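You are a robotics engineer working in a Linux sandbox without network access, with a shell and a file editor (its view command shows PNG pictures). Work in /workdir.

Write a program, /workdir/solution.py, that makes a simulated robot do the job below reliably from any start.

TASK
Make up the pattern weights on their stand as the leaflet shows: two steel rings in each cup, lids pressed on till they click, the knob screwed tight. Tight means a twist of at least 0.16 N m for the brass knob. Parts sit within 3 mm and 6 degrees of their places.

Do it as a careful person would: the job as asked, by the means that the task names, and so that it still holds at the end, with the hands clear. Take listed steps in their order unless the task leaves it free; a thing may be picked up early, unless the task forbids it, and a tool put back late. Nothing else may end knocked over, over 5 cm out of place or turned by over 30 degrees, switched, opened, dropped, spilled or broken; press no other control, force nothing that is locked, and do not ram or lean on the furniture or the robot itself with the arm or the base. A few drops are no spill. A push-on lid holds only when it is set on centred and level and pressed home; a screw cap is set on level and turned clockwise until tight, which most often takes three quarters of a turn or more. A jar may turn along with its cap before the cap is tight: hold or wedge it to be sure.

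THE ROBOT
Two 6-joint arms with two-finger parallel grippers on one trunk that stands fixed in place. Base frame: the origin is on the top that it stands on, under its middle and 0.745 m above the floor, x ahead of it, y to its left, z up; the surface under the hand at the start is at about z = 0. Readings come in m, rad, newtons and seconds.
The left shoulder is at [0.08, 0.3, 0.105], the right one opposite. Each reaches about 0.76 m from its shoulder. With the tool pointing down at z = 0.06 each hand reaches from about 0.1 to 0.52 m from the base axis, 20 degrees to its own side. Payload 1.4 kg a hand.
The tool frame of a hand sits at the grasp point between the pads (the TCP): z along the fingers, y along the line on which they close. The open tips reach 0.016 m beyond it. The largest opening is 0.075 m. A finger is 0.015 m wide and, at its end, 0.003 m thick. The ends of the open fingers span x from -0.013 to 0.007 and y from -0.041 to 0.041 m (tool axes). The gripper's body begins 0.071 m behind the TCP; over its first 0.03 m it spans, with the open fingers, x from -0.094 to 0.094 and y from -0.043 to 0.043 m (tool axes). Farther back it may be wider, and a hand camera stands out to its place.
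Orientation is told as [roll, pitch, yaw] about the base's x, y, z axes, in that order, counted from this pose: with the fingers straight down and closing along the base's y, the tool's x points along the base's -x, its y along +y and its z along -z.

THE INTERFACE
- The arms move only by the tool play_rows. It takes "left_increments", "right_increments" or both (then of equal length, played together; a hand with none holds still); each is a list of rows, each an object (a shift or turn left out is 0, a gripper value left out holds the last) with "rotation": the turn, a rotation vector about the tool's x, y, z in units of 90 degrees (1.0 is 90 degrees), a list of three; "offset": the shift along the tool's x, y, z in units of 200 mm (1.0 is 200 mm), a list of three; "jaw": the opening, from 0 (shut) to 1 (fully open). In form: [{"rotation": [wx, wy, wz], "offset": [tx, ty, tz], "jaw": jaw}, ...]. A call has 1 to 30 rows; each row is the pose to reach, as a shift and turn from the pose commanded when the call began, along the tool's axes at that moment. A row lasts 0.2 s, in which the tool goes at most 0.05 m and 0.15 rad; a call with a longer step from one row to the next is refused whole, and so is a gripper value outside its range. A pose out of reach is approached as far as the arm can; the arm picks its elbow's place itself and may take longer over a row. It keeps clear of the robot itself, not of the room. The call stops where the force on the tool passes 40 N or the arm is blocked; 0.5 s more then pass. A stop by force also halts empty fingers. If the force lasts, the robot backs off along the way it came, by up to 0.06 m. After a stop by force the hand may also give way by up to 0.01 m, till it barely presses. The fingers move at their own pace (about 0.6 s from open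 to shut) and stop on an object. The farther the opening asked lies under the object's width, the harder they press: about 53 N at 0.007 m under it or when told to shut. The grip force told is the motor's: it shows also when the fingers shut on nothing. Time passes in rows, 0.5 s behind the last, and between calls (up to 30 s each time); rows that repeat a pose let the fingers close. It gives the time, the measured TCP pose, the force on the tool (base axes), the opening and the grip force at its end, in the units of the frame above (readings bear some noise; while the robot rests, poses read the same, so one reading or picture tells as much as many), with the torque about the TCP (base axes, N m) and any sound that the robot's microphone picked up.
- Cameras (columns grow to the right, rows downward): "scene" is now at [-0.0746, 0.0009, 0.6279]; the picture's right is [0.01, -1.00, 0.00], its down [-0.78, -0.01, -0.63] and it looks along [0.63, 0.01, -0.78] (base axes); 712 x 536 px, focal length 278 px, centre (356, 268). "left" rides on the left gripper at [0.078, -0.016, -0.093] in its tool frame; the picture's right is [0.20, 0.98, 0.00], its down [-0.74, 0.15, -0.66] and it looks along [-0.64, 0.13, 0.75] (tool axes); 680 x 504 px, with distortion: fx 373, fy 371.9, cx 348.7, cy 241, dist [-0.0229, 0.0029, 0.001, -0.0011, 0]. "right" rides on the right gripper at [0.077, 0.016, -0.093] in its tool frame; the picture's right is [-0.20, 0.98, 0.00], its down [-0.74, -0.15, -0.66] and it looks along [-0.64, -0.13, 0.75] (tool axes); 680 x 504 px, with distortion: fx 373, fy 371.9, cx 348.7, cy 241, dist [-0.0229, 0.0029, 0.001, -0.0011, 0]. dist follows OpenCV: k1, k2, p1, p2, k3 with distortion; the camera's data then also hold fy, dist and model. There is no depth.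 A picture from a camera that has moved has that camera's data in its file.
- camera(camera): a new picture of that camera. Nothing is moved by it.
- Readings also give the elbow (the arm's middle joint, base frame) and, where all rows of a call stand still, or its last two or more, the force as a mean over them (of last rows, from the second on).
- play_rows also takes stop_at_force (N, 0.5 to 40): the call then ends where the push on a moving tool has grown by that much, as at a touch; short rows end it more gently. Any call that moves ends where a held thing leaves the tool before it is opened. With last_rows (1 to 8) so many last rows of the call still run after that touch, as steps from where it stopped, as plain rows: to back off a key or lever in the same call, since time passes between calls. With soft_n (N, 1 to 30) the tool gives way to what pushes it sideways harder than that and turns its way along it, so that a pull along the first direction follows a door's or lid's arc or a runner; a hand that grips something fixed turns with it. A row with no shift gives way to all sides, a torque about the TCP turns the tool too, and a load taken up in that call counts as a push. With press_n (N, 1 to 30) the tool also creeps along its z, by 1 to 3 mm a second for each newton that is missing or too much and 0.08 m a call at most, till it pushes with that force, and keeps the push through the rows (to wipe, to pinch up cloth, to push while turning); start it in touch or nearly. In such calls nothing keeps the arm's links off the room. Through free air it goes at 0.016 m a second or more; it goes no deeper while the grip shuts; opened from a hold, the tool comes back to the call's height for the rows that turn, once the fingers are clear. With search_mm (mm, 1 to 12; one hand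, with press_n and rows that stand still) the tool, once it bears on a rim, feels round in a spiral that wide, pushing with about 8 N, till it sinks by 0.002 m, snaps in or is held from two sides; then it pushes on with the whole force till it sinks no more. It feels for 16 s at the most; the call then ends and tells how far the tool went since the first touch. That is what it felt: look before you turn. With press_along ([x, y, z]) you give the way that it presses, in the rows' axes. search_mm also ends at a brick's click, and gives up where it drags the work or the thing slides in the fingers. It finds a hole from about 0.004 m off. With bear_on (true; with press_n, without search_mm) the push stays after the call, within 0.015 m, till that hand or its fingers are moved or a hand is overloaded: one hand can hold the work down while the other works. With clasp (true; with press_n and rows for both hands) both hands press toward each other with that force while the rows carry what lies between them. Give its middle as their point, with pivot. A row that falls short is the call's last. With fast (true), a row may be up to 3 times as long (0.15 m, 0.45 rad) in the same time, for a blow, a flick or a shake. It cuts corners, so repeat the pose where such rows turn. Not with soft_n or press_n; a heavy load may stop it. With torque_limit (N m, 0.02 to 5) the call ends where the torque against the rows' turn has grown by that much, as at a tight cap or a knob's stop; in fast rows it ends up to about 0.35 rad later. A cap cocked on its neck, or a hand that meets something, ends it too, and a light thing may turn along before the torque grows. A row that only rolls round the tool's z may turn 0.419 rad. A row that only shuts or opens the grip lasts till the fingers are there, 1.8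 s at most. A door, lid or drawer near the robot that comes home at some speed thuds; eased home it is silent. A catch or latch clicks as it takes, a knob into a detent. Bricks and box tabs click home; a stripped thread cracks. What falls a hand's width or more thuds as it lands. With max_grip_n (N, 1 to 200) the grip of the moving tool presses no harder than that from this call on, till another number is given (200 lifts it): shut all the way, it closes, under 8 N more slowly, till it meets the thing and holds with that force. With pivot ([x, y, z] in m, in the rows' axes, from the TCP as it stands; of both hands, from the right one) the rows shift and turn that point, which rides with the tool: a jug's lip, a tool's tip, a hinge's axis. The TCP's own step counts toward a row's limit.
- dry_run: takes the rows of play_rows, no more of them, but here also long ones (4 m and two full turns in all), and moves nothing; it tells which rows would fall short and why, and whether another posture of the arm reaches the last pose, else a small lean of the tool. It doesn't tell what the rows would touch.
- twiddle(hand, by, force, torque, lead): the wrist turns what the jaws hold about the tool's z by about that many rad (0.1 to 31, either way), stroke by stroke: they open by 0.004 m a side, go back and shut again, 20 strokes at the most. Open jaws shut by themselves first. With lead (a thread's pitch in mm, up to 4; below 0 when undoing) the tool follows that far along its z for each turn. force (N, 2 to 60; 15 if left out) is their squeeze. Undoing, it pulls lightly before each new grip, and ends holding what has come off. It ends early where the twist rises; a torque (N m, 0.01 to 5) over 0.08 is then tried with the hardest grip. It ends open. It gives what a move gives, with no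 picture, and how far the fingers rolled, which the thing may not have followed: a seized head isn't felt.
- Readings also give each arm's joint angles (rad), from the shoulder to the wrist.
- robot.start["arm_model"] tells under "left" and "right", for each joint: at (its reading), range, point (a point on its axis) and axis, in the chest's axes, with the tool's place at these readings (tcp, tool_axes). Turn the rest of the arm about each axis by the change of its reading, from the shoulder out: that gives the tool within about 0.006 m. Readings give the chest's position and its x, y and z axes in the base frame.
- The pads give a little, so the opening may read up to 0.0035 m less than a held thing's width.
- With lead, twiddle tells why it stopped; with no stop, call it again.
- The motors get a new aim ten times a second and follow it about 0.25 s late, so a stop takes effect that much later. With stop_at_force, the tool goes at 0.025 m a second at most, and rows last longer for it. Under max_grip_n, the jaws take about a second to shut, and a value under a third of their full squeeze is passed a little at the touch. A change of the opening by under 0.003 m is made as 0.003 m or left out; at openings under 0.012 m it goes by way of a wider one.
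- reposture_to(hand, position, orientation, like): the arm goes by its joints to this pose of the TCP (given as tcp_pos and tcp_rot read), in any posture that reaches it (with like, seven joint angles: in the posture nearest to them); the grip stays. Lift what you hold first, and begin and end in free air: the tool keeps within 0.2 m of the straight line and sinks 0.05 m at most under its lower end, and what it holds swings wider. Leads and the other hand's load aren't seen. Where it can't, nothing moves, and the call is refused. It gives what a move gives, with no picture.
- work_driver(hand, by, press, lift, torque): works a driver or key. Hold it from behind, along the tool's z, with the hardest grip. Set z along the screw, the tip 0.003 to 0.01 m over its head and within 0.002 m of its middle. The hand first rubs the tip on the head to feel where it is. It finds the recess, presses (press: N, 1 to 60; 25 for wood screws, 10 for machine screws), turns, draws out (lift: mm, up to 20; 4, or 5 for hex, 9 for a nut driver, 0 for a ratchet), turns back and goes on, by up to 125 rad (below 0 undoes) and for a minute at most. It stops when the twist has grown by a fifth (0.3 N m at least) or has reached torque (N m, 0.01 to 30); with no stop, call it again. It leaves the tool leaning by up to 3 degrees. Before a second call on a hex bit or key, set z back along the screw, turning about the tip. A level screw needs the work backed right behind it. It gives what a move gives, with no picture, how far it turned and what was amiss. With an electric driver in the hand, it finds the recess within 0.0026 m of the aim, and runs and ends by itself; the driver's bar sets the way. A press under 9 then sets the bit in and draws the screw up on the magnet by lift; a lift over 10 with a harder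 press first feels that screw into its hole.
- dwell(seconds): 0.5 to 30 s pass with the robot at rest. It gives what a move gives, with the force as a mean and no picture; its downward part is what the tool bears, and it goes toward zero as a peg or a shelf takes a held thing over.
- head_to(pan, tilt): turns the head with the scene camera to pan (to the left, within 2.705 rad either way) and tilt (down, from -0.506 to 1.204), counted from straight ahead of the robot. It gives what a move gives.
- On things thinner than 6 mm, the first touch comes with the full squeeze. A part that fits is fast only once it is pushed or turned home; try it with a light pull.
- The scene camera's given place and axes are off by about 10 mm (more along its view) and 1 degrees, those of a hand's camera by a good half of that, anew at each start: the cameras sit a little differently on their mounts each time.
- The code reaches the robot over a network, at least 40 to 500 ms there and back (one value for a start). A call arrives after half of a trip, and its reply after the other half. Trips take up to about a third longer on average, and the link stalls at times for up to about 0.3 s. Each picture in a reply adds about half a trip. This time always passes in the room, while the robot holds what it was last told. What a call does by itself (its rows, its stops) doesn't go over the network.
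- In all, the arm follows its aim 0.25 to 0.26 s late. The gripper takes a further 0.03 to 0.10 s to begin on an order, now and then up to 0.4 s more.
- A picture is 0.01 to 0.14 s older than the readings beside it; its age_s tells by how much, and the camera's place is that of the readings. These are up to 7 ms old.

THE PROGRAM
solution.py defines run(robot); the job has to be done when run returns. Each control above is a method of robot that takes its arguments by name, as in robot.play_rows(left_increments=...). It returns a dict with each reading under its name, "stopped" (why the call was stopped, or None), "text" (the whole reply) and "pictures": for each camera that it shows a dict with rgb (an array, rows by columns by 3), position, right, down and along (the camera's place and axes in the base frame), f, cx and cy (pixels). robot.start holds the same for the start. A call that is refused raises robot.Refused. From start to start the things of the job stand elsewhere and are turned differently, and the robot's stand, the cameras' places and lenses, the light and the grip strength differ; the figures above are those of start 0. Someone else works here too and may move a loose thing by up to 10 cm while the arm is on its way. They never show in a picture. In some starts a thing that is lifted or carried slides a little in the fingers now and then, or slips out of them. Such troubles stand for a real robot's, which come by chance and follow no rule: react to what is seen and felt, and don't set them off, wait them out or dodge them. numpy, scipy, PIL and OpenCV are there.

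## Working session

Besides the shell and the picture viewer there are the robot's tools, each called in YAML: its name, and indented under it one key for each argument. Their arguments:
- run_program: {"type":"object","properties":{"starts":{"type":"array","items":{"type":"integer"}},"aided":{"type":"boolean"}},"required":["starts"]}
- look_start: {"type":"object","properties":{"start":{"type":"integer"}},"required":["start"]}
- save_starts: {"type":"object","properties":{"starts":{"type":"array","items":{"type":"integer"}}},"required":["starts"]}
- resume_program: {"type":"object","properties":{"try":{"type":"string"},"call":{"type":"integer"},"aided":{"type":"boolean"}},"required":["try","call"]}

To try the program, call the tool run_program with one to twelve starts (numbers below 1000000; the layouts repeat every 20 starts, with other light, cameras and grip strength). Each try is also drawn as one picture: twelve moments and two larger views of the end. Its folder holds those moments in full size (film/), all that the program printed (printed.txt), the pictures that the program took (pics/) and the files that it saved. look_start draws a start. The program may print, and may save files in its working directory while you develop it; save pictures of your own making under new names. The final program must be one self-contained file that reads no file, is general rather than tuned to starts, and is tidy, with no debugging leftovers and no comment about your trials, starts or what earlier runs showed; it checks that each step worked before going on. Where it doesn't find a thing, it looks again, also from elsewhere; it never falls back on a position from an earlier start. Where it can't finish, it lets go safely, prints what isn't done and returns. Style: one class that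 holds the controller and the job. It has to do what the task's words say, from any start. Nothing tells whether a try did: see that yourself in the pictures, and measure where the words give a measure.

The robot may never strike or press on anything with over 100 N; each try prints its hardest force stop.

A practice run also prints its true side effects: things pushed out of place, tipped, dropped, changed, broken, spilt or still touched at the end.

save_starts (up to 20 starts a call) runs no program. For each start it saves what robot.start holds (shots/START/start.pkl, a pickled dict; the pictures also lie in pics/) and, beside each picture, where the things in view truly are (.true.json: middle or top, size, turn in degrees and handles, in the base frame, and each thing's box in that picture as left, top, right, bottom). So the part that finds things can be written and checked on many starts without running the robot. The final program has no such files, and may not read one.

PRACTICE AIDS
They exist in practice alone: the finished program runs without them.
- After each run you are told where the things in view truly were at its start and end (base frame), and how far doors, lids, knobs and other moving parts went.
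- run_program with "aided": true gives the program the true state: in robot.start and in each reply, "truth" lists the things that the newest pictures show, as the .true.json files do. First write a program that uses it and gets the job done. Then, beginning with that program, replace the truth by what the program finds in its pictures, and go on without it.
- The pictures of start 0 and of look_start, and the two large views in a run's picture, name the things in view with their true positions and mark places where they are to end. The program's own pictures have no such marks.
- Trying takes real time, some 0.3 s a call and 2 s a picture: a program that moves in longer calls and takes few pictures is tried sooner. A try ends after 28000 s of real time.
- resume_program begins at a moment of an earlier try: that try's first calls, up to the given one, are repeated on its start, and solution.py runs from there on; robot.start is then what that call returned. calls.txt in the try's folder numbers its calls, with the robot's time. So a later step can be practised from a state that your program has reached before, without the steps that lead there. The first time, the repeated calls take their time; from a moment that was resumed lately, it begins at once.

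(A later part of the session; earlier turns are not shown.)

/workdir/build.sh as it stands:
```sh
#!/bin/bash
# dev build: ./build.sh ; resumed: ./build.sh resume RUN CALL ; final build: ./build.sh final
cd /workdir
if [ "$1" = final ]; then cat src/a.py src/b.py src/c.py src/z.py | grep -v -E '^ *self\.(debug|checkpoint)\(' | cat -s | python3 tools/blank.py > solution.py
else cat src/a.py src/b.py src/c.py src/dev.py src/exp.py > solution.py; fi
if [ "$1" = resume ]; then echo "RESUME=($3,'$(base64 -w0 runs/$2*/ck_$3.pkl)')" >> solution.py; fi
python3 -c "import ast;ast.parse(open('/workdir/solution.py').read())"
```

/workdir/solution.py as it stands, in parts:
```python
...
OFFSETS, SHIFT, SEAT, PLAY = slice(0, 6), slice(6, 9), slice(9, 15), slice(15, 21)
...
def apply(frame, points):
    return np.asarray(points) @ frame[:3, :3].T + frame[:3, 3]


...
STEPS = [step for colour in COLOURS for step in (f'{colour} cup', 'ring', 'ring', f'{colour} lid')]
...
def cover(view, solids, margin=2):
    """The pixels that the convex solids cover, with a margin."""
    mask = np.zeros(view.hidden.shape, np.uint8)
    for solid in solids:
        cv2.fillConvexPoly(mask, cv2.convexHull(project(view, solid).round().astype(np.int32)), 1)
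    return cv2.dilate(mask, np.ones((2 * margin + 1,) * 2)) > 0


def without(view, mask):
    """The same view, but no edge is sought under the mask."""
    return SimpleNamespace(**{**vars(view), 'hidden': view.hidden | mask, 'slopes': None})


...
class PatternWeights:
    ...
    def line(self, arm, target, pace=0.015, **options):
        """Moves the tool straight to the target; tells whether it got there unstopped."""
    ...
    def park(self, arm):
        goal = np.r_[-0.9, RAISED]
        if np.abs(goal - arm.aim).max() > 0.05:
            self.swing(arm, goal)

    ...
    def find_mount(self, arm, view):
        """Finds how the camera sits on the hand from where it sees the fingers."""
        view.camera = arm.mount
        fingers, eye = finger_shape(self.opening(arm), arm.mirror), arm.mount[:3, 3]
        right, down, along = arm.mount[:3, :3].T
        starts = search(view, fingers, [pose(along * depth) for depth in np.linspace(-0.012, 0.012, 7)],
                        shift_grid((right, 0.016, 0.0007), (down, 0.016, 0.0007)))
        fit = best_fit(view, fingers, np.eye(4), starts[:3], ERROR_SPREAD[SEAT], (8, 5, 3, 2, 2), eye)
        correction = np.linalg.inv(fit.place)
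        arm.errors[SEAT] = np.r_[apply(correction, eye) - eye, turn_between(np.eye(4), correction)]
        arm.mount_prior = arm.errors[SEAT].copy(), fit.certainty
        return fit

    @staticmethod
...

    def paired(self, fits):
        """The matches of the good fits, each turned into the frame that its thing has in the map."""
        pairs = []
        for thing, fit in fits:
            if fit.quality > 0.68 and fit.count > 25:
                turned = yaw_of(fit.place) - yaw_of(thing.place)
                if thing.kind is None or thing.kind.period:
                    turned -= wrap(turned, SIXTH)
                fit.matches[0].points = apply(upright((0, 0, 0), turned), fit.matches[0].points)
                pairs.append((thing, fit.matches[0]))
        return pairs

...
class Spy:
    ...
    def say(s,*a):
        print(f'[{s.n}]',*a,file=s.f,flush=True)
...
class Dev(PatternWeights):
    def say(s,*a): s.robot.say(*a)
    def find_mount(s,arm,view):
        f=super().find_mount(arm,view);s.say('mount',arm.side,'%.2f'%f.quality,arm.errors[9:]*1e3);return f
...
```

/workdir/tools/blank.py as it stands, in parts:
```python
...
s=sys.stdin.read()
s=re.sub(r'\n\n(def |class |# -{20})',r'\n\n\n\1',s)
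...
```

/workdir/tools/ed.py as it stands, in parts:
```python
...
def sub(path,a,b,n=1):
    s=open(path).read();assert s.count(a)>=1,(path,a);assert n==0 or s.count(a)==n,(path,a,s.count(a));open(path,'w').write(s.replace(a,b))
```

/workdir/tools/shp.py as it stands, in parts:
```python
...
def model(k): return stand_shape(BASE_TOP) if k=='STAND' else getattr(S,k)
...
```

```bash
cd /workdir && wc src/*.py && head -c 28000 src/c.py
```

```text
  564  3486 27093 src/a.py
  462  2759 25416 src/b.py
  703  4113 37883 src/c.py
  106   373  7842 src/dev.py
    3     9    93 src/exp.py
    3     9    93 src/exp_job.py
    4     3    53 src/z.py
 1845 10752 98473 total

    # ------------------------------------------------------------ finding things again

    def look_around(self, arm, point):
        """Maps the parts near a point from two sides, which also tells how high they lie."""
        seen = []
        for swivel in (0.5, -0.5):
            goal = self.vantage(arm, point, 0.3, swivel, 0.23, 0.08)
            if goal is not None and self.swing(arm, goal):
                view = self.hand_view(arm)
                seen += [(name, sighted(view, fit.place[:3, 3]), fit)
                         for name, fit in self.parts_in(view, self.greens[arm.side], 3, KINDS)]
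        for name, (centre, _), fit in sorted(seen, key=lambda entry: entry[2].quality):
            if flat_distance(centre, self.on_rod(0)) > 0.03:
                rays = [ray for other, ray, _ in seen if other == name and flat_distance(ray[0], centre) < 0.02]
                place = upright(blend(*rays, (TRAY_FLOOR / 2 * UP, np.outer(UP, UP) / 0.004 ** 2)), yaw_of(fit.place))
                self.things = [thing for thing in self.things if flat_distance(thing.place[:3, 3], centre) > 0.025]
                self.note_part(name, place).place = place
        self.park(arm)

    def mapped(self, name):
        """The parts of this name in the map, also toppled ones."""
        return [thing for thing in self.things if thing.name.endswith(name)]

    def seek(self, name, last_seen):
        """Looks for a part that the map lacks: where its colour shows, and where it was last."""
        known = len(self.mapped(name))
        for arm in self.arms.values():
            self.park(arm)
        taken = np.array([thing.place[:3, 3] for thing in self.things] + [self.on_rod(0)])
        spots = [point for hue, point, _ in colour_spots(self.scene_view(), self.greens['scene'])
                 if hue == KINDS[name].hue and flat_distance(taken, point).min() > 0.035]
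        spots = sorted(spots, key=lambda point: flat_distance(point, last_seen))
        around = [last_seen + 0.09 * toward(angle) for angle in np.arange(4) * np.pi / 2]
        self.debug('say', 'seek', name, last_seen * 1e3, len(spots), *np.array(spots[:3]) * 1e3)
        for point in spots[:1] + [last_seen] + spots[1:5] + around + self.trays:
            self.look_around(self.arms['left' if point[1] > self.on_rod(0)[1] else 'right'], point * [1, 1, 0])
            if len(self.mapped(name)) > known:
                return

    def complete_map(self):
        """Seeks the parts that the first views missed, so that no hand runs into them."""
        for name, kind in KINDS.items():
            if len(self.mapped(name)) < STEPS[len(self.done):].count(name):
                self.seek(name, self.trays[kind.side == 'right'])

    def seek_stand(self, arm):
        """Finds the stand anew, with the camera of an empty hand."""
        self.spot_stand()
        for swivel in (0.4, -0.4):
            fit = self.view_stand(arm, 0.45, swivel, 1)[1]
            self.stand.place = upright([*fit.place[:2, 3], 0], yaw_of(fit.place))

    # ------------------------------------------------------------ taking a part

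    @staticmethod
    def tip_pose(point, pitch, heading):
        """The tool pose that has the tips of the pads at the point."""
        tool = hand_pose((0, 0, 0), pitch, heading)
        tool[:3, 3] = point - apply(tool, FINGERTIP)
        return tool

    def grip_pose(self, kind, place, pitch, heading):
        return self.tip_pose(place[:3, 3] + kind.pinch * UP, pitch, heading)

    @staticmethod
    def lowest_tip(pitch):
        """How low the fingertips get on the rod before its top meets the gripper."""
        return ROD_TOP + 0.003 - (FINGERTIP[2] + ROOT_PLATE) / np.cos(pitch)

    def on_rod(self, height):
        return self.stand.place[:3, 3] + height * UP

    def rod_headings(self, arm, turn=None):
        """Headings of the hand at the rod, the best first; a hexagon's turn on the stand narrows them."""
        straight = bearing(arm, self.on_rod(0))
        if turn is None:
            return straight + np.array([0, 0.25, -0.25, 0.5, -0.5])
        nearest = wrap(yaw_of(self.stand.place) + turn + np.pi / 2 - straight, SIXTH)
        return straight + np.array([nearest, nearest - np.sign(nearest) * SIXTH])

    def rod_heading(self, arm, kind, pitch):
        """The best heading with which a part, held at this pitch, goes over the rod and down it."""
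        for heading in self.rod_headings(arm, self.cup_turn if kind.period else None):
            tips = [self.on_rod(height + kind.pinch) for height in (ROD_TOP + 2 * HOVER, self.stack_top)]
            if all(self.reachable(arm, self.tip_pose(tip, pitch, heading)) is not None for tip in tips):
                return heading
        return None

    def rod_pitches(self, arm, kind):
        """Pitches that suit the rod, first those that bring the part nearest to its place."""
        def drop(pitch):
            return max(self.lowest_tip(pitch) - kind.pinch - self.stack_top, 0), abs(pitch - 0.69)
        return [pitch for pitch in sorted((0.62, 0.7, 0.76, 0.85), key=drop)
                if self.rod_heading(arm, kind, pitch) is not None]

    def failed_headings(self, thing):
        return [heading for point, heading in self.failed_grips if flat_distance(point, thing.place[:3, 3]) < 0.03]

    def plan_grip(self, arm, thing, pitches):
        """The best grip that keeps fingers and camera off the other things, or None."""
        kind, straight = thing.kind, bearing(arm, thing.place[:3, 3])
        if kind.period:
            turns = wrap(yaw_of(thing.place) + np.pi / 2 - straight, kind.period) + kind.period * np.arange(-2, 3)
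        else:
            turns = np.arange(-1.6, 1.7, 0.16)
        obstacles, plans = self.obstacles(skip=thing), []
        half = [0, kind.width / 2 + GAP, 0, 0]
        fingers = np.vstack([(FINGER_BALLS + half) * [1, side, 1, 1] for side in (1, -1)])
        for (rank, pitch), heading in product(enumerate(pitches), straight + turns):
            tool = self.grip_pose(kind, thing.place, pitch, heading)
            gap = min(self.clearance(tool, fingers, obstacles[1:]), self.clearance(tool, BODY_BALLS, obstacles))
            failures = sum(abs(wrap(heading - tried)) < 0.4 for tried in self.failed_headings(thing))
            if gap > 0.002:
                cost = 0.3 * rank + abs(heading - straight) + 150 * max(0.007 - gap, 0) + 2 * failures
                plans.append(SimpleNamespace(cost=cost, arm=arm, thing=thing, pitch=pitch, heading=heading, tool=tool))
        for plan in sorted(plans, key=lambda plan: plan.cost):
            if all(self.reachable(arm, pose(rise * UP) @ plan.tool) is not None for rise in (0, 0.06)):
                return plan
        return None

    def plan_fetch(self, things, pitches=None):
        """The best grip on one of the things at one of the pitches, by default those that suit the rod."""
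        kind = things[0].kind
        for arm in (self.arms[kind.side], self.other(self.arms[kind.side])):
            plans = [self.plan_grip(arm, thing, pitches or self.rod_pitches(arm, kind)) for thing in things]
            plans = [plan for plan in plans if plan]
            if plans:
                return min(plans, key=lambda plan: plan.cost + 5 * plan.thing.place[0, 3])
        return None

    def look_down_on(self, arm, thing, pitch, heading):
        """Brings the hand just over a part, as upright as can be; tells whether it got there."""
        top, obstacles = thing.place[:3, 3] + (thing.kind.height + 0.03) * UP, self.obstacles()
        for lean in (0.3, 0.45, 0.6, pitch):
            above = self.tip_pose(top, min(lean, pitch), heading)
            if (self.clearance(above, BODY_BALLS, obstacles) > 0.01
                    and all(self.reachable(arm, pose(rise * UP) @ above) is not None for rise in (0, 0.02))):
                break
        return self.travel(arm, pose(0.02 * UP) @ above) and self.line(arm, above)

    def take(self, arm, thing, pitch, heading):
        """Measures a part from two slants, grips it and lifts it; tells whether it is held."""
        kind = thing.kind
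        arm.jaw = min(kind.width + 2 * GAP, FULL_OPENING)
        if not self.look_down_on(arm, thing, pitch, heading):
            return False
        view = self.hand_view(arm)
        fit = self.fit_part(view, kind, thing.place[:3, 3])
        self.debug('hover', view, thing, fit)
        if fit.quality < (0.45 if self.failed_headings(thing) else 0.58):
            return False
        estimates = [(thing.place[:3, 3], MAP_CERTAINTY / 4), sighted(view, fit.place[:3, 3])]
        thing.place = upright(blend(*estimates), yaw_of(fit.place))
        if kind.period:
            heading += wrap(yaw_of(thing.place) + np.pi / 2 - heading, kind.period)
        rise = (kind.height - kind.pinch + 0.008) * UP
        clear = pose(rise) @ self.grip_pose(kind, thing.place, pitch, heading)
        if not self.line(arm, clear) or not self.settle(arm, clear):
            return False
        view = self.hand_view(arm)
        fit = self.fit_near(view, kind.shape, [thing.place], 0.005, 0.002)
        self.debug('hover', view, thing, fit)
        if fit.quality > 0.55:
            thing.place = upright(blend(*estimates, sighted(view, fit.place[:3, 3])), yaw_of(thing.place))
        self.debug('placed', thing)
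        if not self.straddle(arm, self.grip_pose(kind, thing.place, pitch, heading), rise, heading):
            return False
        self.set_jaw(arm, 0.0, max_grip_n=FIRM_GRIP)
        origin = upright(thing.place[:3, 3], heading + np.pi / 2)
        arm.held = SimpleNamespace(name=thing.name, kind=kind, origin=origin, pitch=pitch, bias=np.zeros(3),
                                   in_hand=np.linalg.inv(self.tool(arm)) @ origin)
        arm.held.in_hand[1, 3] = 0.0
        return self.holds(arm) and self.shift(arm, 0.06 * UP) and self.holds(arm)

    def straddle(self, arm, grip, rise, heading):
        """Lowers the open fingers each side of a part, anew where they come to rest off the grip."""
        allowance = -0.0007 * (UP + toward(heading))
        for attempt in range(3):
            target = pose(allowance) @ grip
            if attempt or flat_distance(self.tool(arm)[:3, 3], target[:3, 3]) > 0.002:
                self.settle(arm, pose(rise) @ target)
            self.line(arm, target, stop_at_force=10)
            self.debug('grip', arm, None, grip)
            ahead, _, above = (apply(self.tool(arm), FINGERTIP) - apply(grip, FINGERTIP)) @ upright(UP, heading)[:3, :3]
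            if abs(ahead + 0.0007) < 0.0025 and above < 0.002:
                return True
            allowance = allowance - 0.5 * ahead * toward(heading)
            self.line(arm, pose(rise) @ target)
        return False

    def holds(self, arm):
        return abs(self.opening(arm) - arm.held.kind.width) < 0.005

    def release(self, arm):
        self.set_jaw(arm, arm.held.kind.width + 2 * GAP)
        arm.held = None

    def free_spots(self, arm):
        """Free places for the held part, where it can be gripped for the rod, each with its tool pose.

        For a toppled part the hand leans back, which tips it onto its next side.
        """
        held, obstacles = arm.held, self.obstacles()[1:]
        grid, hues, seen = table_map(self.scene_view(), 0.0)
        green, seen = hue_names(hues, self.greens['scene']) == 'green', seen & (grid[..., 0] > 0.15)
        spots = sorted(grid[::8, ::8][share_under(disc(0.06, 61), green, seen)[::8, ::8] > 0.97],
                       key=lambda spot: abs(flat_distance(spot, arm.points[0]) - 0.33)
                       + 0.3 * flat_distance(spot, self.on_rod(0)))
        choices = [(upright(spot, bearing(arm, spot) + np.pi / 2), 0.02) for spot in spots]
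        if held.name in STEPS and green[flat_distance(grid, held.origin[:3, 3]) < 0.02].mean() > 0.9:
            choices.insert(0, (held.origin, -1.0))
        for place, room in choices:
            tool = self.grip_pose(held.kind, place, held.pitch - 0.03, yaw_of(place) - np.pi / 2)
            if held.name not in STEPS:
                tool = self.tip_pose(place[:3, 3] + 0.017 * UP, -0.5, bearing(arm, place[:3, 3]) - 1.25 * arm.mirror)
            if (self.clearance(tool, HAND_BALLS, obstacles) > room
                    and all(self.reachable(arm, pose(rise * UP) @ tool) is not None for rise in (0, 0.06))
                    and self.plan_fetch([SimpleNamespace(kind=held.kind, place=place)])):
                yield place, tool

    def put_down(self, arm):
        """Sets the held part down, where it came from or on another free spot, and lets go of it."""
        self.park(self.other(arm))
        self.park(arm)
        for place, tool in islice(self.free_spots(arm), 4):
            if self.travel(arm, pose(0.06 * UP) @ tool):
                self.line(arm, pose(-0.002 * UP) @ tool, stop_at_force=8)
            self.debug('say', 'put down', place[:3, 3] * 1e3, (self.tool(arm) - tool)[:3, 3] * 1e3)
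            miss = (self.tool(arm) - tool)[:3, 3]
            arrived = flat_distance(miss, 0) < 0.02 and miss[2] < 0.012
            if arrived and arm.held.name in STEPS:
                self.note_part(arm.held.name, place).place = pose(miss) @ place
            if arrived or not self.holds(arm):
                self.release(arm)
            self.shift(arm, 0.06 * UP)
            if arm.held is None:
                return
        raise RuntimeError(f'there is no free spot for the {arm.held.name}')

    def fetch(self, name):
        """Gets a part into a hand so that it can go onto the rod, and gives that hand."""
        for _ in range(9):
            if not self.mapped(name):
                self.seek(name, self.trays[KINDS[name].side == 'right'])
            things = self.mapped(name)
            if not things:
                continue
            toppled = things[0].name != name
            direct = None if toppled else self.plan_fetch(things)
            plan = direct or self.plan_fetch(things, (0.76, 0.62) if toppled else (0.45, 0.25, 0.0))
            if plan is None:
                break
            arm, thing = plan.arm, plan.thing
            self.debug('say', 'fetch', name, arm.side, thing.place[:3, 3] * 1e3, plan.pitch, round(np.degrees(plan.heading)))
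            self.park(self.other(arm))
            taken = self.take(arm, thing, plan.pitch, plan.heading)
            self.things = [other for other in self.things if other is not thing]
            if taken and direct:
                return arm
            if taken:
                self.put_down(arm)
                continue
            self.debug('say', 'TAKE FAILED', self.opening(arm))
            self.failed_grips.append((thing.place[:3, 3], plan.heading))
            if arm.held:
                self.release(arm)
            self.shift(arm, 0.05 * UP)
            self.seek(name, thing.place[:3, 3])
        raise RuntimeError(f'the {name} could not be found or gripped')

    # ------------------------------------------------------------ threading

    def see_held(self, arm):
        """A view by the hand's own camera, which tells how the part sits in the fingers now."""
        view, held = self.hand_view(arm), arm.held
        guess, tip = view.tool @ held.in_hand, apply(view.tool, FINGERTIP)
        across, forward, up = guess[:3, :3].T
        model = HELD_LID if held.kind.shape is LID else held.kind.shape
        shifts, fits = shift_grid((up, 0.007, 0.0005), (across, 0.001, 0.0005)), []
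        for angle in np.arange(-5, 6) * 0.08:
            tipped = twist(np.r_[0, 0, 0, across * angle], tip) @ guess
            starts = search(view, model, [pose(depth * MM * forward) @ tipped for depth in range(-6, 7, 3)], shifts)
            fits.append(best_fit(view, model, guess, starts[:1 if angle else 5],
                                 [0.001, 0.003, 0.005, 0.2, 0.01, 0.01], (3, 2, 2)))
        fit = max(fits, key=lambda fit: support(fit) - 0.3 * fit.count * np.linalg.norm(turn_between(guess, fit.place)))
        if fit.quality > 0.6:
            place = fit.place.copy()
            place[:3, 3] = blend((guess[:3, 3], MAP_CERTAINTY / 2), sighted(view, place[:3, 3]))
            held.in_hand = np.linalg.inv(view.tool) @ place
        return view, fit

    def see_held_from_side(self, arm):
        """A view of the held part by the other hand's camera."""
        view, tool, model = self.hand_view(self.other(arm)), self.tool(arm), arm.held.kind.shape
        near_side = np.sign(apply(np.linalg.inv(tool), view.camera[:3, 3])[1])
        view = without(view, cover(view, self.finger_solids(arm, tool, [near_side]), 3))
        guess = tool @ arm.held.in_hand
        shifts = shift_grid(*((axis, 0.006, 0.0005) for axis in view.camera[:3, :2].T))
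        return view, best_fit(view, model, guess, search(view, model, [guess], shifts),
                              [0.003] * 3 + [0.01] * 3, (3, 2, 2))

    def watch(self, arm):
        """Puts the idle hand's camera where it sees the rod from the side."""
        goal = self.vantage(arm, self.on_rod(0.155), 0.6, 0.0, 0.28, 0.15, wary=True)
        arm.jaw = FULL_OPENING
        if goal is not None:
            self.swing(arm, goal)

    def measure_miss(self, arm):
        """How far the held part is from the rod's top, by two cameras that look across each other.

        It is None where neither of them sees both the part and the stand.
        """
        misses = []
        for view, part in (self.see_held(arm), self.see_held_from_side(arm)):
            place = part.place if part.quality > 0.6 else self.tool(arm) @ arm.held.in_hand
            stand = self.fit_stand(without(view, cover(view, [apply(place, arm.held.kind.shape.solids[0])])), 0.006)
            self.debug('miss', view, part, stand)
            if part.quality > 0.6 and stand.quality > 0.6:
                point, certainty = sighted(view, part.place[:3, 3])
                misses.append((point - apply(stand.place, ROD_TOP * UP), certainty))
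        expected = apply(self.tool(arm), arm.held.in_hand[:3, 3]) - self.on_rod(ROD_TOP) - arm.held.bias
        return blend((expected, MAP_CERTAINTY / 4), *misses) if misses else None

    def over_rod(self, arm, heading, height):
        """The tool pose that has the held part level on the rod's axis, so high over its top."""
        part = upright(self.on_rod(ROD_TOP + height) + arm.held.bias, heading + np.pi / 2)
        return part @ np.linalg.inv(arm.held.in_hand)

    def aim(self, arm):
        """Brings the held part just over the rod and centres it; gives the hand's heading, or None."""
        heading = self.rod_heading(arm, arm.held.kind, arm.held.pitch)
        self.park(self.other(arm))
        if heading is None or not self.travel(arm, self.over_rod(arm, heading, 2 * HOVER)):
            return None
        self.watch(self.other(arm))
        self.settle(arm, self.over_rod(arm, heading, HOVER), 0.003)
        for _ in range(4):
            miss = self.measure_miss(arm) if self.holds(arm) else None
            if miss is None:
                return None
            part = self.tool(arm) @ arm.held.in_hand
            arm.held.bias = part[:3, 3] - miss - self.on_rod(ROD_TOP)
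            self.debug('aim', arm, miss, part)
            if flat_distance(miss, 0) > 0.001 or tilt_of(part) > 0.04:
                if not self.settle(arm, self.over_rod(arm, heading, HOVER), 0.001):
                    return None
            if flat_distance(miss, 0) < 0.0035 and tilt_of(part) < 0.12:
                return heading
        return None

    def held_height(self, arm):
        """How high the held part's underside is over the rod's top."""
        return apply(self.tool(arm), arm.held.in_hand[:3, 3])[2] - arm.held.bias[2] - ROD_TOP

    def lower(self, arm, heading, height):
        """Lowers the held part along the rod; tells whether it got there freely."""
        unstopped = self.line(arm, self.over_rod(arm, heading, height), 0.008, stop_at_force=10)
        self.debug('lower', arm, unstopped, self.over_rod(arm, heading, height))
        return unstopped and self.held_height(arm) - height < 0.005

    def wiggle(self, arm, heading):
        """Stirs a part that has caught on the shoulder under the stud; tells whether it sinks."""
        height = self.held_height(arm)
        if not -0.018 < height < -0.007 or not self.holds(arm):
            return False
        target, path = self.over_rod(arm, heading, height - 0.008), [arm.aim]
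        for angle, radius in zip(np.arange(24) * np.pi / 4, np.r_[np.linspace(0.001, 0.003, 22), 0, 0]):
            path.append(solve_joints(arm, pose(radius * toward(angle)) @ target, path[-1], 0.0))
            if path[-1] is None:
                return False
        self.debug('say', 'wiggle', height * 1e3)
        return self.play(arm, path[1:]) and self.held_height(arm) < height - 0.004

    def slide_on(self, arm, heading):
        """Lowers the held part over the rod, until the fingertips are just over the stack, and lets go."""
        in_hand, kind = arm.held.in_hand, arm.held.kind
        lowest = max((in_hand[2, 3] + ROOT_PLATE) / in_hand[2, 2] + 0.004,
                     self.stack_top + max(0.002 - kind.sinks, 0.007 - kind.pinch) - ROD_TOP)
        sag = 0.0
        for height in (-0.009, -0.022, lowest):
            if not (self.lower(arm, heading, height + sag) or self.wiggle(arm, heading)
                    or self.held_height(arm) < -0.016):
                return False
            sag = max(height - self.held_height(arm), 0.0) if height < -0.02 else 0.0
        self.release(arm)
        self.leave_rod(arm, heading)
        return True

    def leave_rod(self, arm, heading):
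        """Takes the open hand up from the stack and back off the rod."""
        self.shift(arm, 0.025 * UP)
        self.shift(arm, 0.02 * UP - 0.07 * toward(heading))

    def mount(self, name, put_on):
        """Fetches a part and puts it onto the rod, anew where it is lost or misses; gives the hand."""
        arm = self.fetch(name)
        for attempt in range(9):
            heading = self.aim(arm)
            if heading is not None and put_on(arm, heading):
                return arm
            self.debug('say', 'MOUNT FAILED', heading, self.opening(arm), self.stack())
            where = apply(self.tool(arm), FINGERTIP)
            if flat_distance(where, self.on_rod(0)) < 0.02 and where[2] < ROD_TOP + 2 * HOVER:
                self.shift(arm, (ROD_TOP + 2 * HOVER - where[2]) * UP)
            if not self.holds(arm):
                self.release(arm)
                if flat_distance(where, self.on_rod(0)) < 0.01 and name != 'knob' and self.inspect(arm, name):
                    return arm
                self.seek(name, where)
                arm = self.fetch(name)
            elif attempt % 3 == 2:
                self.put_down(arm)
                arm = self.fetch(name)
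            elif heading is None:
                self.seek_stand(self.other(arm))
            else:
                arm.held.bias += (-0.003, 0.006)[attempt % 3] * toward(heading)
        raise RuntimeError(f'the {name} would not go onto the rod')

    # ------------------------------------------------------------ checking the stack

    def seat_height(self, name):
        """Where the underside of the next part belongs."""
        if name == 'ring':
            return self.stack_top - CUP_DEPTH + self.done[-1:].count('ring') * KINDS['ring'].height
        return self.stack_top - KINDS[name].sinks

    def fit_on_rod(self, view, model, height, period):
        yaws = yaw_of(self.stand.place) + (np.arange(8) * period / 8 if period else np.zeros(1))
        fit = self.fit_near(view, model, [upright(self.on_rod(height), yaw) for yaw in yaws], 0.008, 0.0007)
        self.debug('inspect', None, view, fit, height)
        return fit

    def inspect(self, arm, name):
        """How far the topmost part lies above its place, and the top hexagon's turn; None if it is not seen."""
        kind, height = KINDS[name], self.seat_height(name)
        arm.jaw = FULL_OPENING
        self.park(self.other(arm))
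        for swivel in (0.0, 0.5, -0.5):
            goal = self.vantage(arm, self.on_rod(height + 0.015), 0.4, swivel, 0.22, -0.08)
            if goal is None or not self.swing(arm, goal):
                continue
            view, model, level = self.hand_view(arm), kind.shape, height
            view = without(view, cover(view, [apply(self.stand.place, rod)
                                              for rod in stand_shape(height + kind.height).solids[1:]], 3))
            if name == 'ring':
                cup = self.fit_on_rod(view, CUP, self.stack_top - CUP_HEIGHT, SIXTH)
                if cup.quality < 0.6:
                    continue
                level += cup.place[2, 3] + CUP_HEIGHT - self.stack_top
                model = shape(rims=RING.creases + RING.rims)
                view = without(view, ~cover(view, [apply(cup.place, loop(23.5, CUP_HEIGHT / MM, 6))], 0))
            fit = self.fit_on_rod(view, model, level, kind.period)
            if fit.quality > (0.7 if kind.period else 0.5) and (name != 'ring' or fit.place[2, 3] > level - 0.0045):
                turn = yaw_of((cup if name == 'ring' else fit).place) - yaw_of(self.stand.place)
                return SimpleNamespace(rise=fit.place[2, 3] - level, turn=wrap(turn, SIXTH))
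        return None

    def square(self, rim, turn=0.0):
        """Turns a cup, and the lid that lies on it, into line by gripping their flats from the side."""
        obstacles, height = self.obstacles(), rim - 0.006
        for arm in self.arms.values():
            self.park(arm)
        for pitch, arm in product((0.7, 0.85, 1.0, 1.1), self.arms.values()):
            for heading in self.rod_headings(arm, turn):
                grip = self.tip_pose(self.on_rod(height) + 0.003 * toward(heading), pitch, heading)
                entry = pose(0.02 * UP - 0.07 * toward(heading)) @ grip
                if (self.lowest_tip(pitch) > height - 0.005 or self.clearance(grip, BODY_BALLS, obstacles) < 0.001
                        or self.reachable(arm, grip) is None or self.reachable(arm, entry) is None):
                    continue
                arm.jaw = FULL_OPENING
                self.debug('say', 'square', arm.side, pitch, np.degrees(heading))
                if self.travel(arm, entry) and self.line(arm, grip, stop_at_force=10) and self.settle(arm, grip, 0.002):
                    self.set_jaw(arm, 0.0, max_grip_n=30)
                    self.set_jaw(arm, FULL_OPENING)
                self.line(arm, entry)
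                return self.park(arm)

    # ------------------------------------------------------------ pressing a lid on

    @staticmethod
    def pushing(arm, joints, force):
        """The joints' aims that make the fingertips, where they rest, push straight down with this force."""
        return joints - force * tip_slopes(arm, joints)[2] / STIFFNESS

    def plan_press(self, height):
        """The arm, pitch and heading that have room to push on the stack at this height."""
        plans = []
        for arm, pitch, turn in product(self.arms.values(), (0.6, 0.75, 0.92), np.linspace(-0.75, 0.75, 7)):
            heading = bearing(arm, self.on_rod(0)) + turn
            joints = self.reachable(arm, self.tip_pose(self.on_rod(height), pitch, heading))
            entry = self.tip_pose(self.on_rod(height + 0.03) - 0.07 * toward(heading), pitch, heading)
            if joints is None or self.lowest_tip(pitch) > height - 0.004 or self.reachable(arm, entry) is None:
                continue
            aim = self.pushing(arm, joints, PUSH)
            cramped = max(0.17 - self.camera_room(arm, aim), 0.1 * (aim[3] + 0.1 - arm.limits[3, 1]), 0)
            plans.append((50 * cramped + pitch + 0.3 * abs(turn), arm, pitch, heading))
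        if not plans:
            raise RuntimeError('no hand reaches the lid to press it')
        return min(plans, key=lambda plan: plan[0])[1:]
```

```bash
cd /workdir && tail -c +28001 src/c.py; cat src/z.py; cat src/dev.py | cut -c1-200
```

```text
    def press(self, height, opening):
        """Pushes on the stack with a fingertip each side of the rod; tells whether the lids have clicked.

        A lid stays as deep as it is at its click, so the push comes at once and in full.
        """
        arm, pitch, heading = self.plan_press(height)
        self.debug('press', arm, pitch, heading)
        self.park(self.other(arm))
        above = self.tip_pose(self.on_rod(height + 0.012), pitch, heading)
        arm.jaw = opening
        if self.travel(arm, pose(0.018 * UP - 0.07 * toward(heading)) @ above) and self.line(arm, above):
            self.settle(arm, above, 0.002)
            touch = solve_joints(arm, pose(-0.009 * UP) @ above, arm.aim, 0.0)
            self.debug('touch', arm, height)
            self.play(arm, [self.pushing(arm, touch, PUSH * share) for share in PULSE], fast=True)
            self.debug('touch', arm, height)
        self.leave_rod(arm, heading)
        return self.open_lids == 0

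    # ------------------------------------------------------------ screwing the knob on

    def heading_now(self, arm):
        return wrap(yaw_of(self.tool(arm)) + np.pi)

    def circle(self, arm, grip_at, heading, pace, rest=1, **options):
        """Sets the jaws and turns the hand about the rod to this heading; tells whether it got there."""
        start, path = wrap(yaw_of(tool_pose(arm, arm.aim)) + np.pi), [arm.aim]
        for between in np.linspace(start, heading, int(abs(heading - start) / pace) + 2)[1:]:
            path.append(solve_joints(arm, grip_at(between), path[-1], 0.0))
            if path[-1] is None:
                return False
        return self.play(arm, path + path[-1:] * rest, **options)

    def stroke_range(self, arm, grip_at, bend=0.85):
        """The lowest and highest heading of a stroke, or None where there is no room for one."""
        headings = [heading for heading in bearing(arm, self.on_rod(0)) + np.arange(-0.9, 1.0, 0.05)
                    if abs(heading) < 1.9 and self.reachable(arm, grip_at(heading), bend) is not None]
        return (headings[0], headings[-1]) if len(headings) > 4 else None

    def start_knob(self, arm, heading):
        """Sets the knob onto the stud, turns it until its thread takes, and tries it with a light pull."""
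        pressed = partial(self.over_rod, arm, height=-0.010)
        low, high = self.stroke_range(arm, pressed, 0.55) or (heading, heading)
        self.lower(arm, heading, -0.008)
        self.park(self.other(arm))
        self.debug('knob', arm, 'set')
        if self.held_height(arm) > -0.002:
            self.circle(arm, pressed, min(heading + 0.4, high), 0.04)
            self.debug('knob', arm, 'back')
        self.circle(arm, pressed, max(heading - 0.7, low), 0.04)
        self.debug('knob', arm, 'turned')
        self.knob_turned, before = heading - self.heading_now(arm), self.held_height(arm)
        self.stud = apply(self.tool(arm), arm.held.in_hand[:3, 3]) * [1, 1, 0] + (KNOB_PINCH + arm.held.bias[2]) * UP
        self.rest_aim(arm)
        self.shift(arm, 0.008 * UP)
        self.debug('knob', arm, 'pulled')
        if not self.holds(arm) or before > -0.001 or self.held_height(arm) > before + 0.003:
            return False
        self.shift(arm, -0.008 * UP)
        self.release(arm)
        return True

    def wind_back(self, arm, grip_at, heading):
        """Opens the fingers, takes the hand round to the start of a stroke, and tells them to shut."""
        arm.jaw = KINDS['knob'].width + 0.012
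        if self.circle(arm, grip_at, heading, 0.125):
            self.catch_up(arm, 0.002)
        else:
            self.settle(arm, grip_at(self.heading_now(arm) - 0.05), 0.002)
        arm.jaw = 0.0
        return self.heading_now(arm)

    def run_knob_down(self, arm, grip_at):
        """Spins the knob down its thread with a grip so light that it slips where the knob seats."""
        low, high = self.stroke_range(arm, grip_at)
        for _ in range(60):
            start = self.wind_back(arm, grip_at, high)
            whole = self.circle(arm, grip_at, max(low, start - (FREE_RUN - self.knob_turned)), 0.11, max_grip_n=14)
            self.debug('knob', arm, 'stroke')
            self.knob_turned += start - self.heading_now(arm)
            if self.reply['stopped'] or self.knob_turned > FREE_RUN - 0.2:
                return
            if not whole:
                low = self.heading_now(arm) + 0.1

    def twist_on(self, arm):
        return self.reply[f'{arm.side}_torque'][2]

    def tighten_knob(self, arm, grip_at):
        """Turns the knob on until the twist, less the arm's own friction, is ample.

        It is tight, too, where it strains or twists out of the firm grip again and again.
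        The steps are brisk, as the weights creep round for as long as the knob rubs on them.
        """
        low, high = self.stroke_range(arm, grip_at)
        high = self.wind_back(arm, grip_at, high)
        arm.jaw, idle = KINDS['knob'].width + 0.012, []
        for heading in np.linspace(high, low, 5)[1:]:
            if not self.circle(arm, grip_at, heading, 0.1, 4):
                low = self.heading_now(arm) + 0.1
                break
            idle.append(self.twist_on(arm))
        friction, stride, strains = max(np.median(idle or [0]), 0.03), 0.8, 0
        self.debug('say', 'friction', np.array(idle) * 100)
        for _ in range(int((FREE_RUN + 5 * np.pi - self.knob_turned) / max(high - low, 0.3)) + 4):
            heading = self.wind_back(arm, grip_at, high)
            self.set_jaw(arm, 0.0, max_grip_n=KNOB_GRIP)
            while heading > low + 0.15 and abs(self.opening(arm) - KINDS['knob'].width) < 0.005:
                heading = max(heading - stride, low)
                whole = self.circle(arm, grip_at, heading, 0.23, 4, fast=True)
                twist_felt = self.twist_on(arm) - friction if whole else 0.0
                self.debug('knob', arm, 'tighten')
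                strained = twist_felt > 0.6 * TIGHT or 'left the tool' in str(self.reply['stopped'])
                strains += strained
                if twist_felt > TIGHT or strains > 3:
                    return True
                if strained or twist_felt > TIGHT / 3:
                    stride = 0.45
                if strained or not whole:
                    break
        return False

    def screw_knob(self):
        arm = self.mount('knob', self.start_knob)
        self.checkpoint('knob started')
        grip_at = max((partial(self.tip_pose, self.stud, pitch) for pitch in (0.7, 0.85, 1.0)),
                      key=lambda grip: min(np.ptp(self.stroke_range(arm, grip) or 0), 1.6))
        if not self.stroke_range(arm, grip_at):
            raise RuntimeError('the hand has no room to turn the knob')
        self.run_knob_down(arm, grip_at)
        self.checkpoint('knob run down')
        tight = self.tighten_knob(arm, grip_at)
        self.set_jaw(arm, KINDS['knob'].width + 2 * GAP)
        self.leave_rod(arm, self.heading_now(arm))
        self.park(arm)
        if not tight:
            raise RuntimeError('the knob did not come tight')
        if self.open_lids and not self.press(self.stack_top, 0.036):
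            raise RuntimeError('a lid sprang open under the knob')

    # ------------------------------------------------------------ the job

    def add_part(self, name):
        """Puts the next part in its place on the stack, and presses it home if it is a lid."""
        kind, is_lid = KINDS[name], name.endswith('lid')
        top = max(self.stack_top, self.seat_height(name) + kind.height)
        rim, overturn = self.stack_top if is_lid else top, 0.0
        self.open_lids += is_lid
        arm = self.mount(name, self.slide_on)
        for attempt in range(4):
            error = self.inspect(arm, name)
            if error is None:
                self.seek_stand(arm)
                error = self.inspect(arm, name)
            if error is None:
                raise RuntimeError(f'the {name} is not to be seen in its place')
            askew = abs(error.turn) > 0.05 + 0.01 * attempt or kind.period and error.rise > 0.004
            if askew and attempt < 3 and name != 'pincushion':
                overturn -= np.clip(error.turn, -0.05, 0.05) * (attempt > 0)
                self.square(rim, overturn)
            elif not is_lid or self.press(top, 0.03):
                break
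            else:
                self.square(rim)
        else:
            raise RuntimeError(f'the {name} did not click home')
        self.cup_turn, self.stack_top = 0.0 if is_lid else error.turn, top

    def clear_away(self):
        """Lets go of whatever a hand still has, on the table, and raises both hands."""
        for arm in self.arms.values():
            self.rest_aim(arm)
            tip = apply(self.tool(arm), FINGERTIP)
            if self.stand and flat_distance(tip, self.on_rod(0)) < 0.02 and tip[2] < ROD_TOP + HOVER:
                if arm.held:
                    self.release(arm)
                self.set_jaw(arm, FULL_OPENING)
                self.leave_rod(arm, self.heading_now(arm))
            if arm.held and self.holds(arm):
                self.put_down(arm)
            self.park(arm)

    def do_job(self):
        try:
            self.calibrate()
            self.complete_map()
            for name in STEPS[len(self.done):]:
                if name == 'knob':
                    self.screw_knob()
                else:
                    self.add_part(name)
                self.done.append(name)
                self.checkpoint(name)
        except Exception as trouble:
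            self.debug('say', traceback.format_exc())
            print(f'Not done: {", ".join(STEPS[len(self.done):])} ({trouble}).')
        try:
            self.clear_away()
        except Exception as trouble:
            print(f'The hands could not be cleared ({trouble}).')


def run(robot):
    PatternWeights(robot).do_job()


import pickle, time, traceback, os, base64, copy
RESUME=None
np.set_printoptions(suppress=True, precision=1, linewidth=200)
NAMES={'cup':'weight cup','lid':'weight lid','ring':'steel ring','pincushion':'ring pincushion','knob':'brass knob'}
class Spy:
    def __init__(s,robot):
        s.robot=robot;s.start=robot.start;s.Refused=robot.Refused;s.n=0;s.log=[];s.truth=robot.start.get('truth',[]);s.f=open('log.txt','w');s.pk=open('log2.pkl','wb');pickle.dump(robot.start,s.pk);s.
    def say(s,*a):
        print(f'[{s.n}]',*a,file=s.f,flush=True)
    def __getattr__(s,k):
        def call(**kw):
            r=getattr(s.robot,k)(**kw);s.n+=1
            if 'truth' in r: s.truth=r['truth'];s.truths+=r['truth']*bool(r.get('pictures'))
            if k=='camera': pickle.dump((s.n,k,kw,r,s.last,{h:(a.trailing,a.held) for h,a in s.j.arms.items()}),s.pk);s.pk.flush()
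            elif k!='dry_run':
                s.last=r
                ex=[l for l in r['text'].split('\n') if not l.startswith(('left','right','time','chest','head','stopped','stops so')) or 'reach' in l]
                if ex or r['stopped']: s.say('  !',k,{a:b for a,b in kw.items() if 'incre' not in a},r['stopped'],ex)
            return r
        return call
def overlay(view,fits,name,image=None):
    im=cv2.resize((view.image if image is None else image).astype(np.uint8)[:,:,::-1],None,fx=2,fy=2,interpolation=cv2.INTER_CUBIC)
    for fit in fits:
        for m in fit.matches:
            if m.view.camera is view.camera:
                for u,w in zip(project(view,apply(fit.place,m.points)),m.weights):
                    cv2.circle(im,tuple((u*2+.5).round().astype(int).tolist()),1,(0,255,0) if w>.3 else (0,0,255),-1)
    cv2.imwrite(name,im[::-1,::-1])
class Dev(PatternWeights):
    def say(s,*a): s.robot.say(*a)
    def find_mount(s,arm,view):
        f=super().find_mount(arm,view);s.say('mount',arm.side,'%.2f'%f.quality,arm.errors[9:]*1e3);return f
    def parts_in(s,view,green,doubt,names):
        r=super().parts_in(view,green,doubt,names);s.say(' parts',' '.join('%s:%.2f'%(n,f.quality) for n,f in r));return r
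    def fit_stand(s,view,*a,**k):
        f=super().fit_stand(view,*a,**k);s.say(' stand q %.2f n %d'%(f.quality,f.count),(f.place[:3,3]-s.stand.place[:3,3])*1e3);return f
    def sight(s,arm,view,fits):
        overlay(view,[f for t,f in fits],f'o{s.robot.n:03d}.jpg');super().sight(arm,view,fits)
        s.say('sight',arm.side,len(s.sightings[-1].pairs),'deg',np.degrees(arm.errors[:6]),'mm',arm.errors[6:9]*1e3,'jit',s.sightings[-1].jitter*1e3)
    def true_of(s,name,p,pool=None):
        c=[t for t in (s.robot.truths[::-1] if pool is None else pool) if t['name']==NAMES.get(name.split()[-1],name)]
        return min(c,key=lambda t:round(np.linalg.norm(np.array(t['centre'][:2])-p[:2])/.03)) if c else None
    def report(s):
        for t in s.things+[s.stand]:
            n=getattr(t,'name','weight stand');q=s.true_of(n,t.place[:3,3])
            s.say('  map',n,t.place[:2,3]*1e3,*((((t.place[:2,3]-q['centre'][:2])*1e3),'%.1f'%np.degrees(wrap(yaw_of(t.place)-np.radians(q['yaw']),SIXTH))) if q else ()))
    def checkpoint(s,label=''):
        pickle.dump({k:([] if k=='sightings' else v) for k,v in s.__dict__.items() if k not in('robot','reply')},open(f'ck_{s.robot.n}.pkl','wb'));s.say('checkpoint',label,s.reply['time'])
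    def tr(s,name,p=None):
        q=s.true_of(name,s.stand.place[:3,3] if p is None else p,s.robot.truth);return (np.array(q['centre'])*1e3,q['yaw'],q['tilt']) if q else None
    def stack(s):
        return [(t['name'].split()[-1],*(np.array(t['centre'])*1e3).round().astype(int).tolist(),t['yaw'],t['tilt']) for t in sorted(s.robot.truth,key=lambda t:t['centre'][2]*('stand' not in t['name']
def run(robot):
    spy=Spy(robot);t0=time.time()
    if RESUME:
        j=Dev.__new__(Dev);j.__dict__.update(pickle.loads(base64.b64decode(RESUME[1])));j.robot=spy;j.reply=robot.start;spy.n=RESUME[0]
    else: j=Dev(spy)
    spy.j=j
    for t in j.things: t.kind=KINDS[t.name]
    try: experiment(j)
    except Exception:
        spy.say(traceback.format_exc());print(traceback.format_exc()[-600:])
    spy.say('end',spy.last['time'],time.time()-t0)
def _debug(s,what,*a):
    if what=='miss':
        view,part,stand=a;eye=s.arms['left' if flat_distance(view.camera[:3,3],s.tool(s.arms['left'])[:3,3])<.135 and np.abs(view.joints-s.joints(s.arms['left'])).max()<.05 else 'right'];overlay(view,
        s.say('  view',eye.side,'q %.2f/%d %.2f/%d'%(part.quality,part.count,stand.quality,stand.count),'d',(part.place[:3,3]-apply(stand.place,ROD_TOP*UP))*1e3,'stand',(stand.place-s.stand.place)[:3,
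    if what=='hover':
        view,thing,fit=a;overlay(view,[fit],f'o{s.robot.n:03d}.jpg');s.say('  hover',thing.name,'q %.2f'%fit.quality,(fit.place-thing.place)[:3,3]*1e3,'blend',(blend((thing.place[:3,3],MAP_CERTAINTY),
    if what=='placed':
        t=a[0];q=s.tr(t.name,t.place[:3,3]);s.say('  placed',t.place[:3,3]*1e3,'minus true',t.place[:2,3]*1e3-q[0][:2] if q else None)
    if what=='grip':
        arm,thing,T=a;h=yaw_of(T)+np.pi;s.say('  grip lag (fwd,left,up)',(s.tool(arm)-T)[:3,3]@upright(UP,h)[:3,:3]*1e3,'tip z %.1f'%(apply(s.tool(arm),FINGERTIP)[2]*1e3),s.reply[arm.side+'_force'])
    if what=='inspect':
        arm,view,fit,h=a;overlay(view,[fit],f'o{s.robot.n:03d}i.jpg');s.say('  inspect q %.2f/%d'%(fit.quality,fit.count),(fit.place[:3,3]-s.on_rod(h))*1e3,'yaw %.1f tilt %.1f'%(np.degrees(wrap(yaw_of
    if what=='say': s.say('  ',*a)
    if what=='knob':
        arm,tag=a;T=s.tool(arm);s.say('  ',tag,'h %.1f'%np.degrees(s.heading_now(arm)),'tip',(apply(T,FINGERTIP)-s.on_rod(0))*1e3,'hh %.1f'%(s.held_height(arm)*1e3) if arm.held else '','Tz',s.reply[ar
    if what=='touch': s.say('  touch',(apply(s.tool(a[0]),FINGERTIP)-s.on_rod(a[1]))*1e3,s.reply[a[0].side+'_force'])
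    if what=='press': s.say('  press',a[0].side,*a[1:])
    if what=='aim':
        arm,miss,part=a;s.say('  aim',miss*1e3,'bias',arm.held.bias*1e3,'in_hand',arm.held.in_hand[:3,3]*1e3,'true',s.stack()[:1],s.stack()[-1:])
    if what=='lower':
        arm,ok,T=a;s.say('  lower',ok,'lag',(s.tool(arm)-T)[:3,3]*1e3,'tip z %.1f'%(apply(s.tool(arm),FINGERTIP)[2]*1e3),s.reply[arm.side+'_force'])
Dev.debug=_debug
Dev.trays=[np.array([.3,.3,0]),np.array([.3,-.3,0])];Dev.failed_grips=[];Dev.cup_turn=0.;Dev.open_lids=0
def _calibrate(s):
    if s.stand: return
    PatternWeights.calibrate(s);s.report();s.checkpoint('calibrated')
Dev.calibrate=_calibrate
def _settle(s,arm,T,*a):
    n=s.robot.n;r=PatternWeights.settle(s,arm,T,*a);s.say('  settle',s.robot.n-n,(s.tool(arm)-T)[:3,3]*1e3);return r
Dev.settle=_settle
Dev.fit_stand=PatternWeights.fit_stand
def _play(s,arm,path,*a,**k):
    try: r=PatternWeights.play(s,arm,path,*a,**k)
    except s.robot.Refused:
        s.say('REFUSED',arm.side,'joints',s.joints(arm)*100,'path',path[0]*100,path[-1]*100,'\n'+''.join(traceback.format_stack()[-5:-1]));raise
    off=s.joints(arm)-path[-1];f=max(np.linalg.norm(s.reply[h+'_force']) for h in s.arms)
    if np.abs(off).max()>.06 or VERBOSE: s.say('  ~play',arm.side,len(path),'from',path[0]*100,'to',path[-1]*100,'off',off*100)
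    if f>9: s.say('  ~force',arm.side,s.reply['left_force'],s.reply['right_force'],traceback.extract_stack()[-2].name,traceback.extract_stack()[-3].name)
    return r
Dev.play=_play
VERBOSE=False
```

```bash
cd /workdir && cp -r src src_bak_5 && cat tools/ed.py tools/blank.py && python3 - <<'E'
import sys; sys.path.insert(0,'tools')
from ed import *
sub(B,"""        arm.mount_prior = arm.errors[SEAT].copy(), fit.certainty
        return fit
""","""        arm.mount_prior = arm.errors[SEAT].copy(), fit.certainty
""")
sub(D,"""        f=super().find_mount(arm,view);s.say('mount',arm.side,'%.2f'%f.quality,arm.errors[9:]*1e3);return f""","""        super().find_mount(arm,view);s.say('mount',arm.side,arm.errors[9:]*1e3)""")
sub(C,"""                self.line(arm, entry)
                return self.park(arm)
""","""                self.line(arm, entry)
                self.park(arm)
                return
""")
sub(C,"""        return min(plans, key=lambda plan: plan[0])[1:]
    def press""","""        return min(plans, key=lambda plan: plan[0])[1:]

    def press""") if "[1:]\n    def press" in open('src/c.py').read() else None
E
./build.sh final; awk 'length>120{print FILENAME": "FNR": "length}' solution.py; wc solution.py; grep -n "traceback\|debug\|checkpoint" solution.py
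```

```text
A,B,C,D='/workdir/src/a.py','/workdir/src/b.py','/workdir/src/c.py','/workdir/src/dev.py'
def sub(path,a,b,n=1):
    s=open(path).read();assert s.count(a)>=1,(path,a);assert n==0 or s.count(a)==n,(path,a,s.count(a));open(path,'w').write(s.replace(a,b))
import sys,re
s=sys.stdin.read()
s=re.sub(r'\n\n(def |class |# -{20})',r'\n\n\n\1',s)
s=re.sub(r'(# -{20}[^\n]*)\n\n\n',r'\1\n\n',s)
sys.stdout.write(s.rstrip('\n')+'\n')
solution.py: 880: 121
 1702 10232 88788 solution.py
```

```bash
cd /workdir && sed -n 880p solution.py; cat > tools/unused.py <<'E'
import ast,re,collections
src=open('/workdir/solution.py').read();t=ast.parse(src)
words=collections.Counter(re.findall(r'[A-Za-z_]\w*',src))
for n in ast.walk(t):
    if isinstance(n,(ast.FunctionDef,ast.ClassDef)) and words[n.name]<2: print('unused def',n.name)
    if isinstance(n,ast.FunctionDef):
        st={x.id for x in ast.walk(n) if isinstance(x,ast.Name) and isinstance(x.ctx,ast.Store)}|{a.arg for a in n.args.args}
        ld={x.id for x in ast.walk(n) if isinstance(x,ast.Name) and isinstance(x.ctx,ast.Load)}
        u=st-ld-{'_'}
        if u: print('unused in',n.name,u)
for n in t.body:
    if isinstance(n,ast.Assign):
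        for x in ast.walk(n):
            if isinstance(x,ast.Name) and isinstance(x.ctx,ast.Store) and words[x.id]<2: print('unused const',x.id)
    if isinstance(n,(ast.Import,ast.ImportFrom)):
        for a in n.names:
            if words[a.asname or a.name]<2: print('unused import',a.name)
at={x.attr for x in ast.walk(t) if isinstance(x,ast.Attribute) and isinstance(x.ctx,ast.Store)}|{k.arg for x in ast.walk(t) if isinstance(x,ast.Call) and getattr(x.func,'id','')=='SimpleNamespace' for k in x.keywords}
al={x.attr for x in ast.walk(t) if isinstance(x,ast.Attribute) and isinstance(x.ctx,ast.Load)}
print('unused attrs',at-al)
import builtins
glob={x.id for n in t.body for x in ast.walk(n) if not isinstance(n,(ast.FunctionDef,ast.ClassDef)) and isinstance(x,ast.Name) and isinstance(x.ctx,ast.Store)}|{n.name for n in t.body if isinstance(n,(ast.FunctionDef,ast.ClassDef))}|{a.asname or a.name for n in t.body if isinstance(n,(ast.Import,ast.ImportFrom)) for a in n.names}|set(dir(builtins))
for n in [m for c in t.body for m in ([c] if isinstance(c,ast.FunctionDef) else c.body if isinstance(c,ast.ClassDef) else []) if isinstance(m,ast.FunctionDef)]:
    loc={x.id for x in ast.walk(n) if isinstance(x,ast.Name) and isinstance(x.ctx,ast.Store)}|{x.arg for x in ast.walk(n) if isinstance(x,ast.arg)}|{x.name for x in ast.walk(n) if isinstance(x,(ast.FunctionDef,ast.ExceptHandler))}
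    u={x.id for x in ast.walk(n) if isinstance(x,ast.Name)}-loc-glob
    if u: print('undefined in',n.name,u)
E
python3 tools/unused.py
```

```text
            view = without(view, cover(view, [stack]) & ~cover(view, [apply(place, rod) for rod in model.solids[1:]], 6))
unused def run
unused def __init__
unused in paired {'self'}
unused attrs {None}
```

```bash
cd /workdir && python3 - <<'E'
import sys; sys.path.insert(0,'tools')
from ed import *
sub(B,"""            view = without(view, cover(view, [stack]) & ~cover(view, [apply(place, rod) for rod in model.solids[1:]], 6))
""","""            rod = [apply(place, solid) for solid in model.solids[1:]]
            view = without(view, cover(view, [stack]) & ~cover(view, rod, 6))
""")
sub(B,"""    def paired(self, fits):""","""    @staticmethod
    def paired(fits):""")
sub('tools/blank.py',"sys.stdout.write","s=s.replace('for name in STEPS[len(self.done):]:','for name in STEPS:')\nsys.stdout.write")
E
./build.sh final; python3 tools/unused.py; awk 'length>120{print FILENAME": "FNR": "length}' solution.py; tail -45 solution.py; cp solution.py my/final_v1.py
```

```text
unused def run
unused def __init__
unused attrs {None}
            if askew and attempt < 3 and name != 'pincushion':
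                overturn -= np.clip(error.turn, -0.05, 0.05) * (attempt > 0)
                self.square(rim, overturn)
            elif not is_lid or self.press(top, 0.03):
                break
            else:
                self.square(rim)
        else:
            raise RuntimeError(f'the {name} did not click home')
        self.cup_turn, self.stack_top = 0.0 if is_lid else error.turn, top

    def clear_away(self):
        """Lets go of whatever a hand still has, on the table, and raises both hands."""
        for arm in self.arms.values():
            self.rest_aim(arm)
            tip = apply(self.tool(arm), FINGERTIP)
            if self.stand and flat_distance(tip, self.on_rod(0)) < 0.02 and tip[2] < ROD_TOP + HOVER:
                if arm.held:
                    self.release(arm)
                self.set_jaw(arm, FULL_OPENING)
                self.leave_rod(arm, self.heading_now(arm))
            if arm.held and self.holds(arm):
                self.put_down(arm)
            self.park(arm)

    def do_job(self):
        try:
            self.calibrate()
            self.complete_map()
            for name in STEPS:
                if name == 'knob':
                    self.screw_knob()
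                else:
                    self.add_part(name)
                self.done.append(name)
        except Exception as trouble:
            print(f'Not done: {", ".join(STEPS[len(self.done):])} ({trouble}).')
        try:
            self.clear_away()
        except Exception as trouble:
            print(f'The hands could not be cleared ({trouble}).')


def run(robot):
    PatternWeights(robot).do_job()
```

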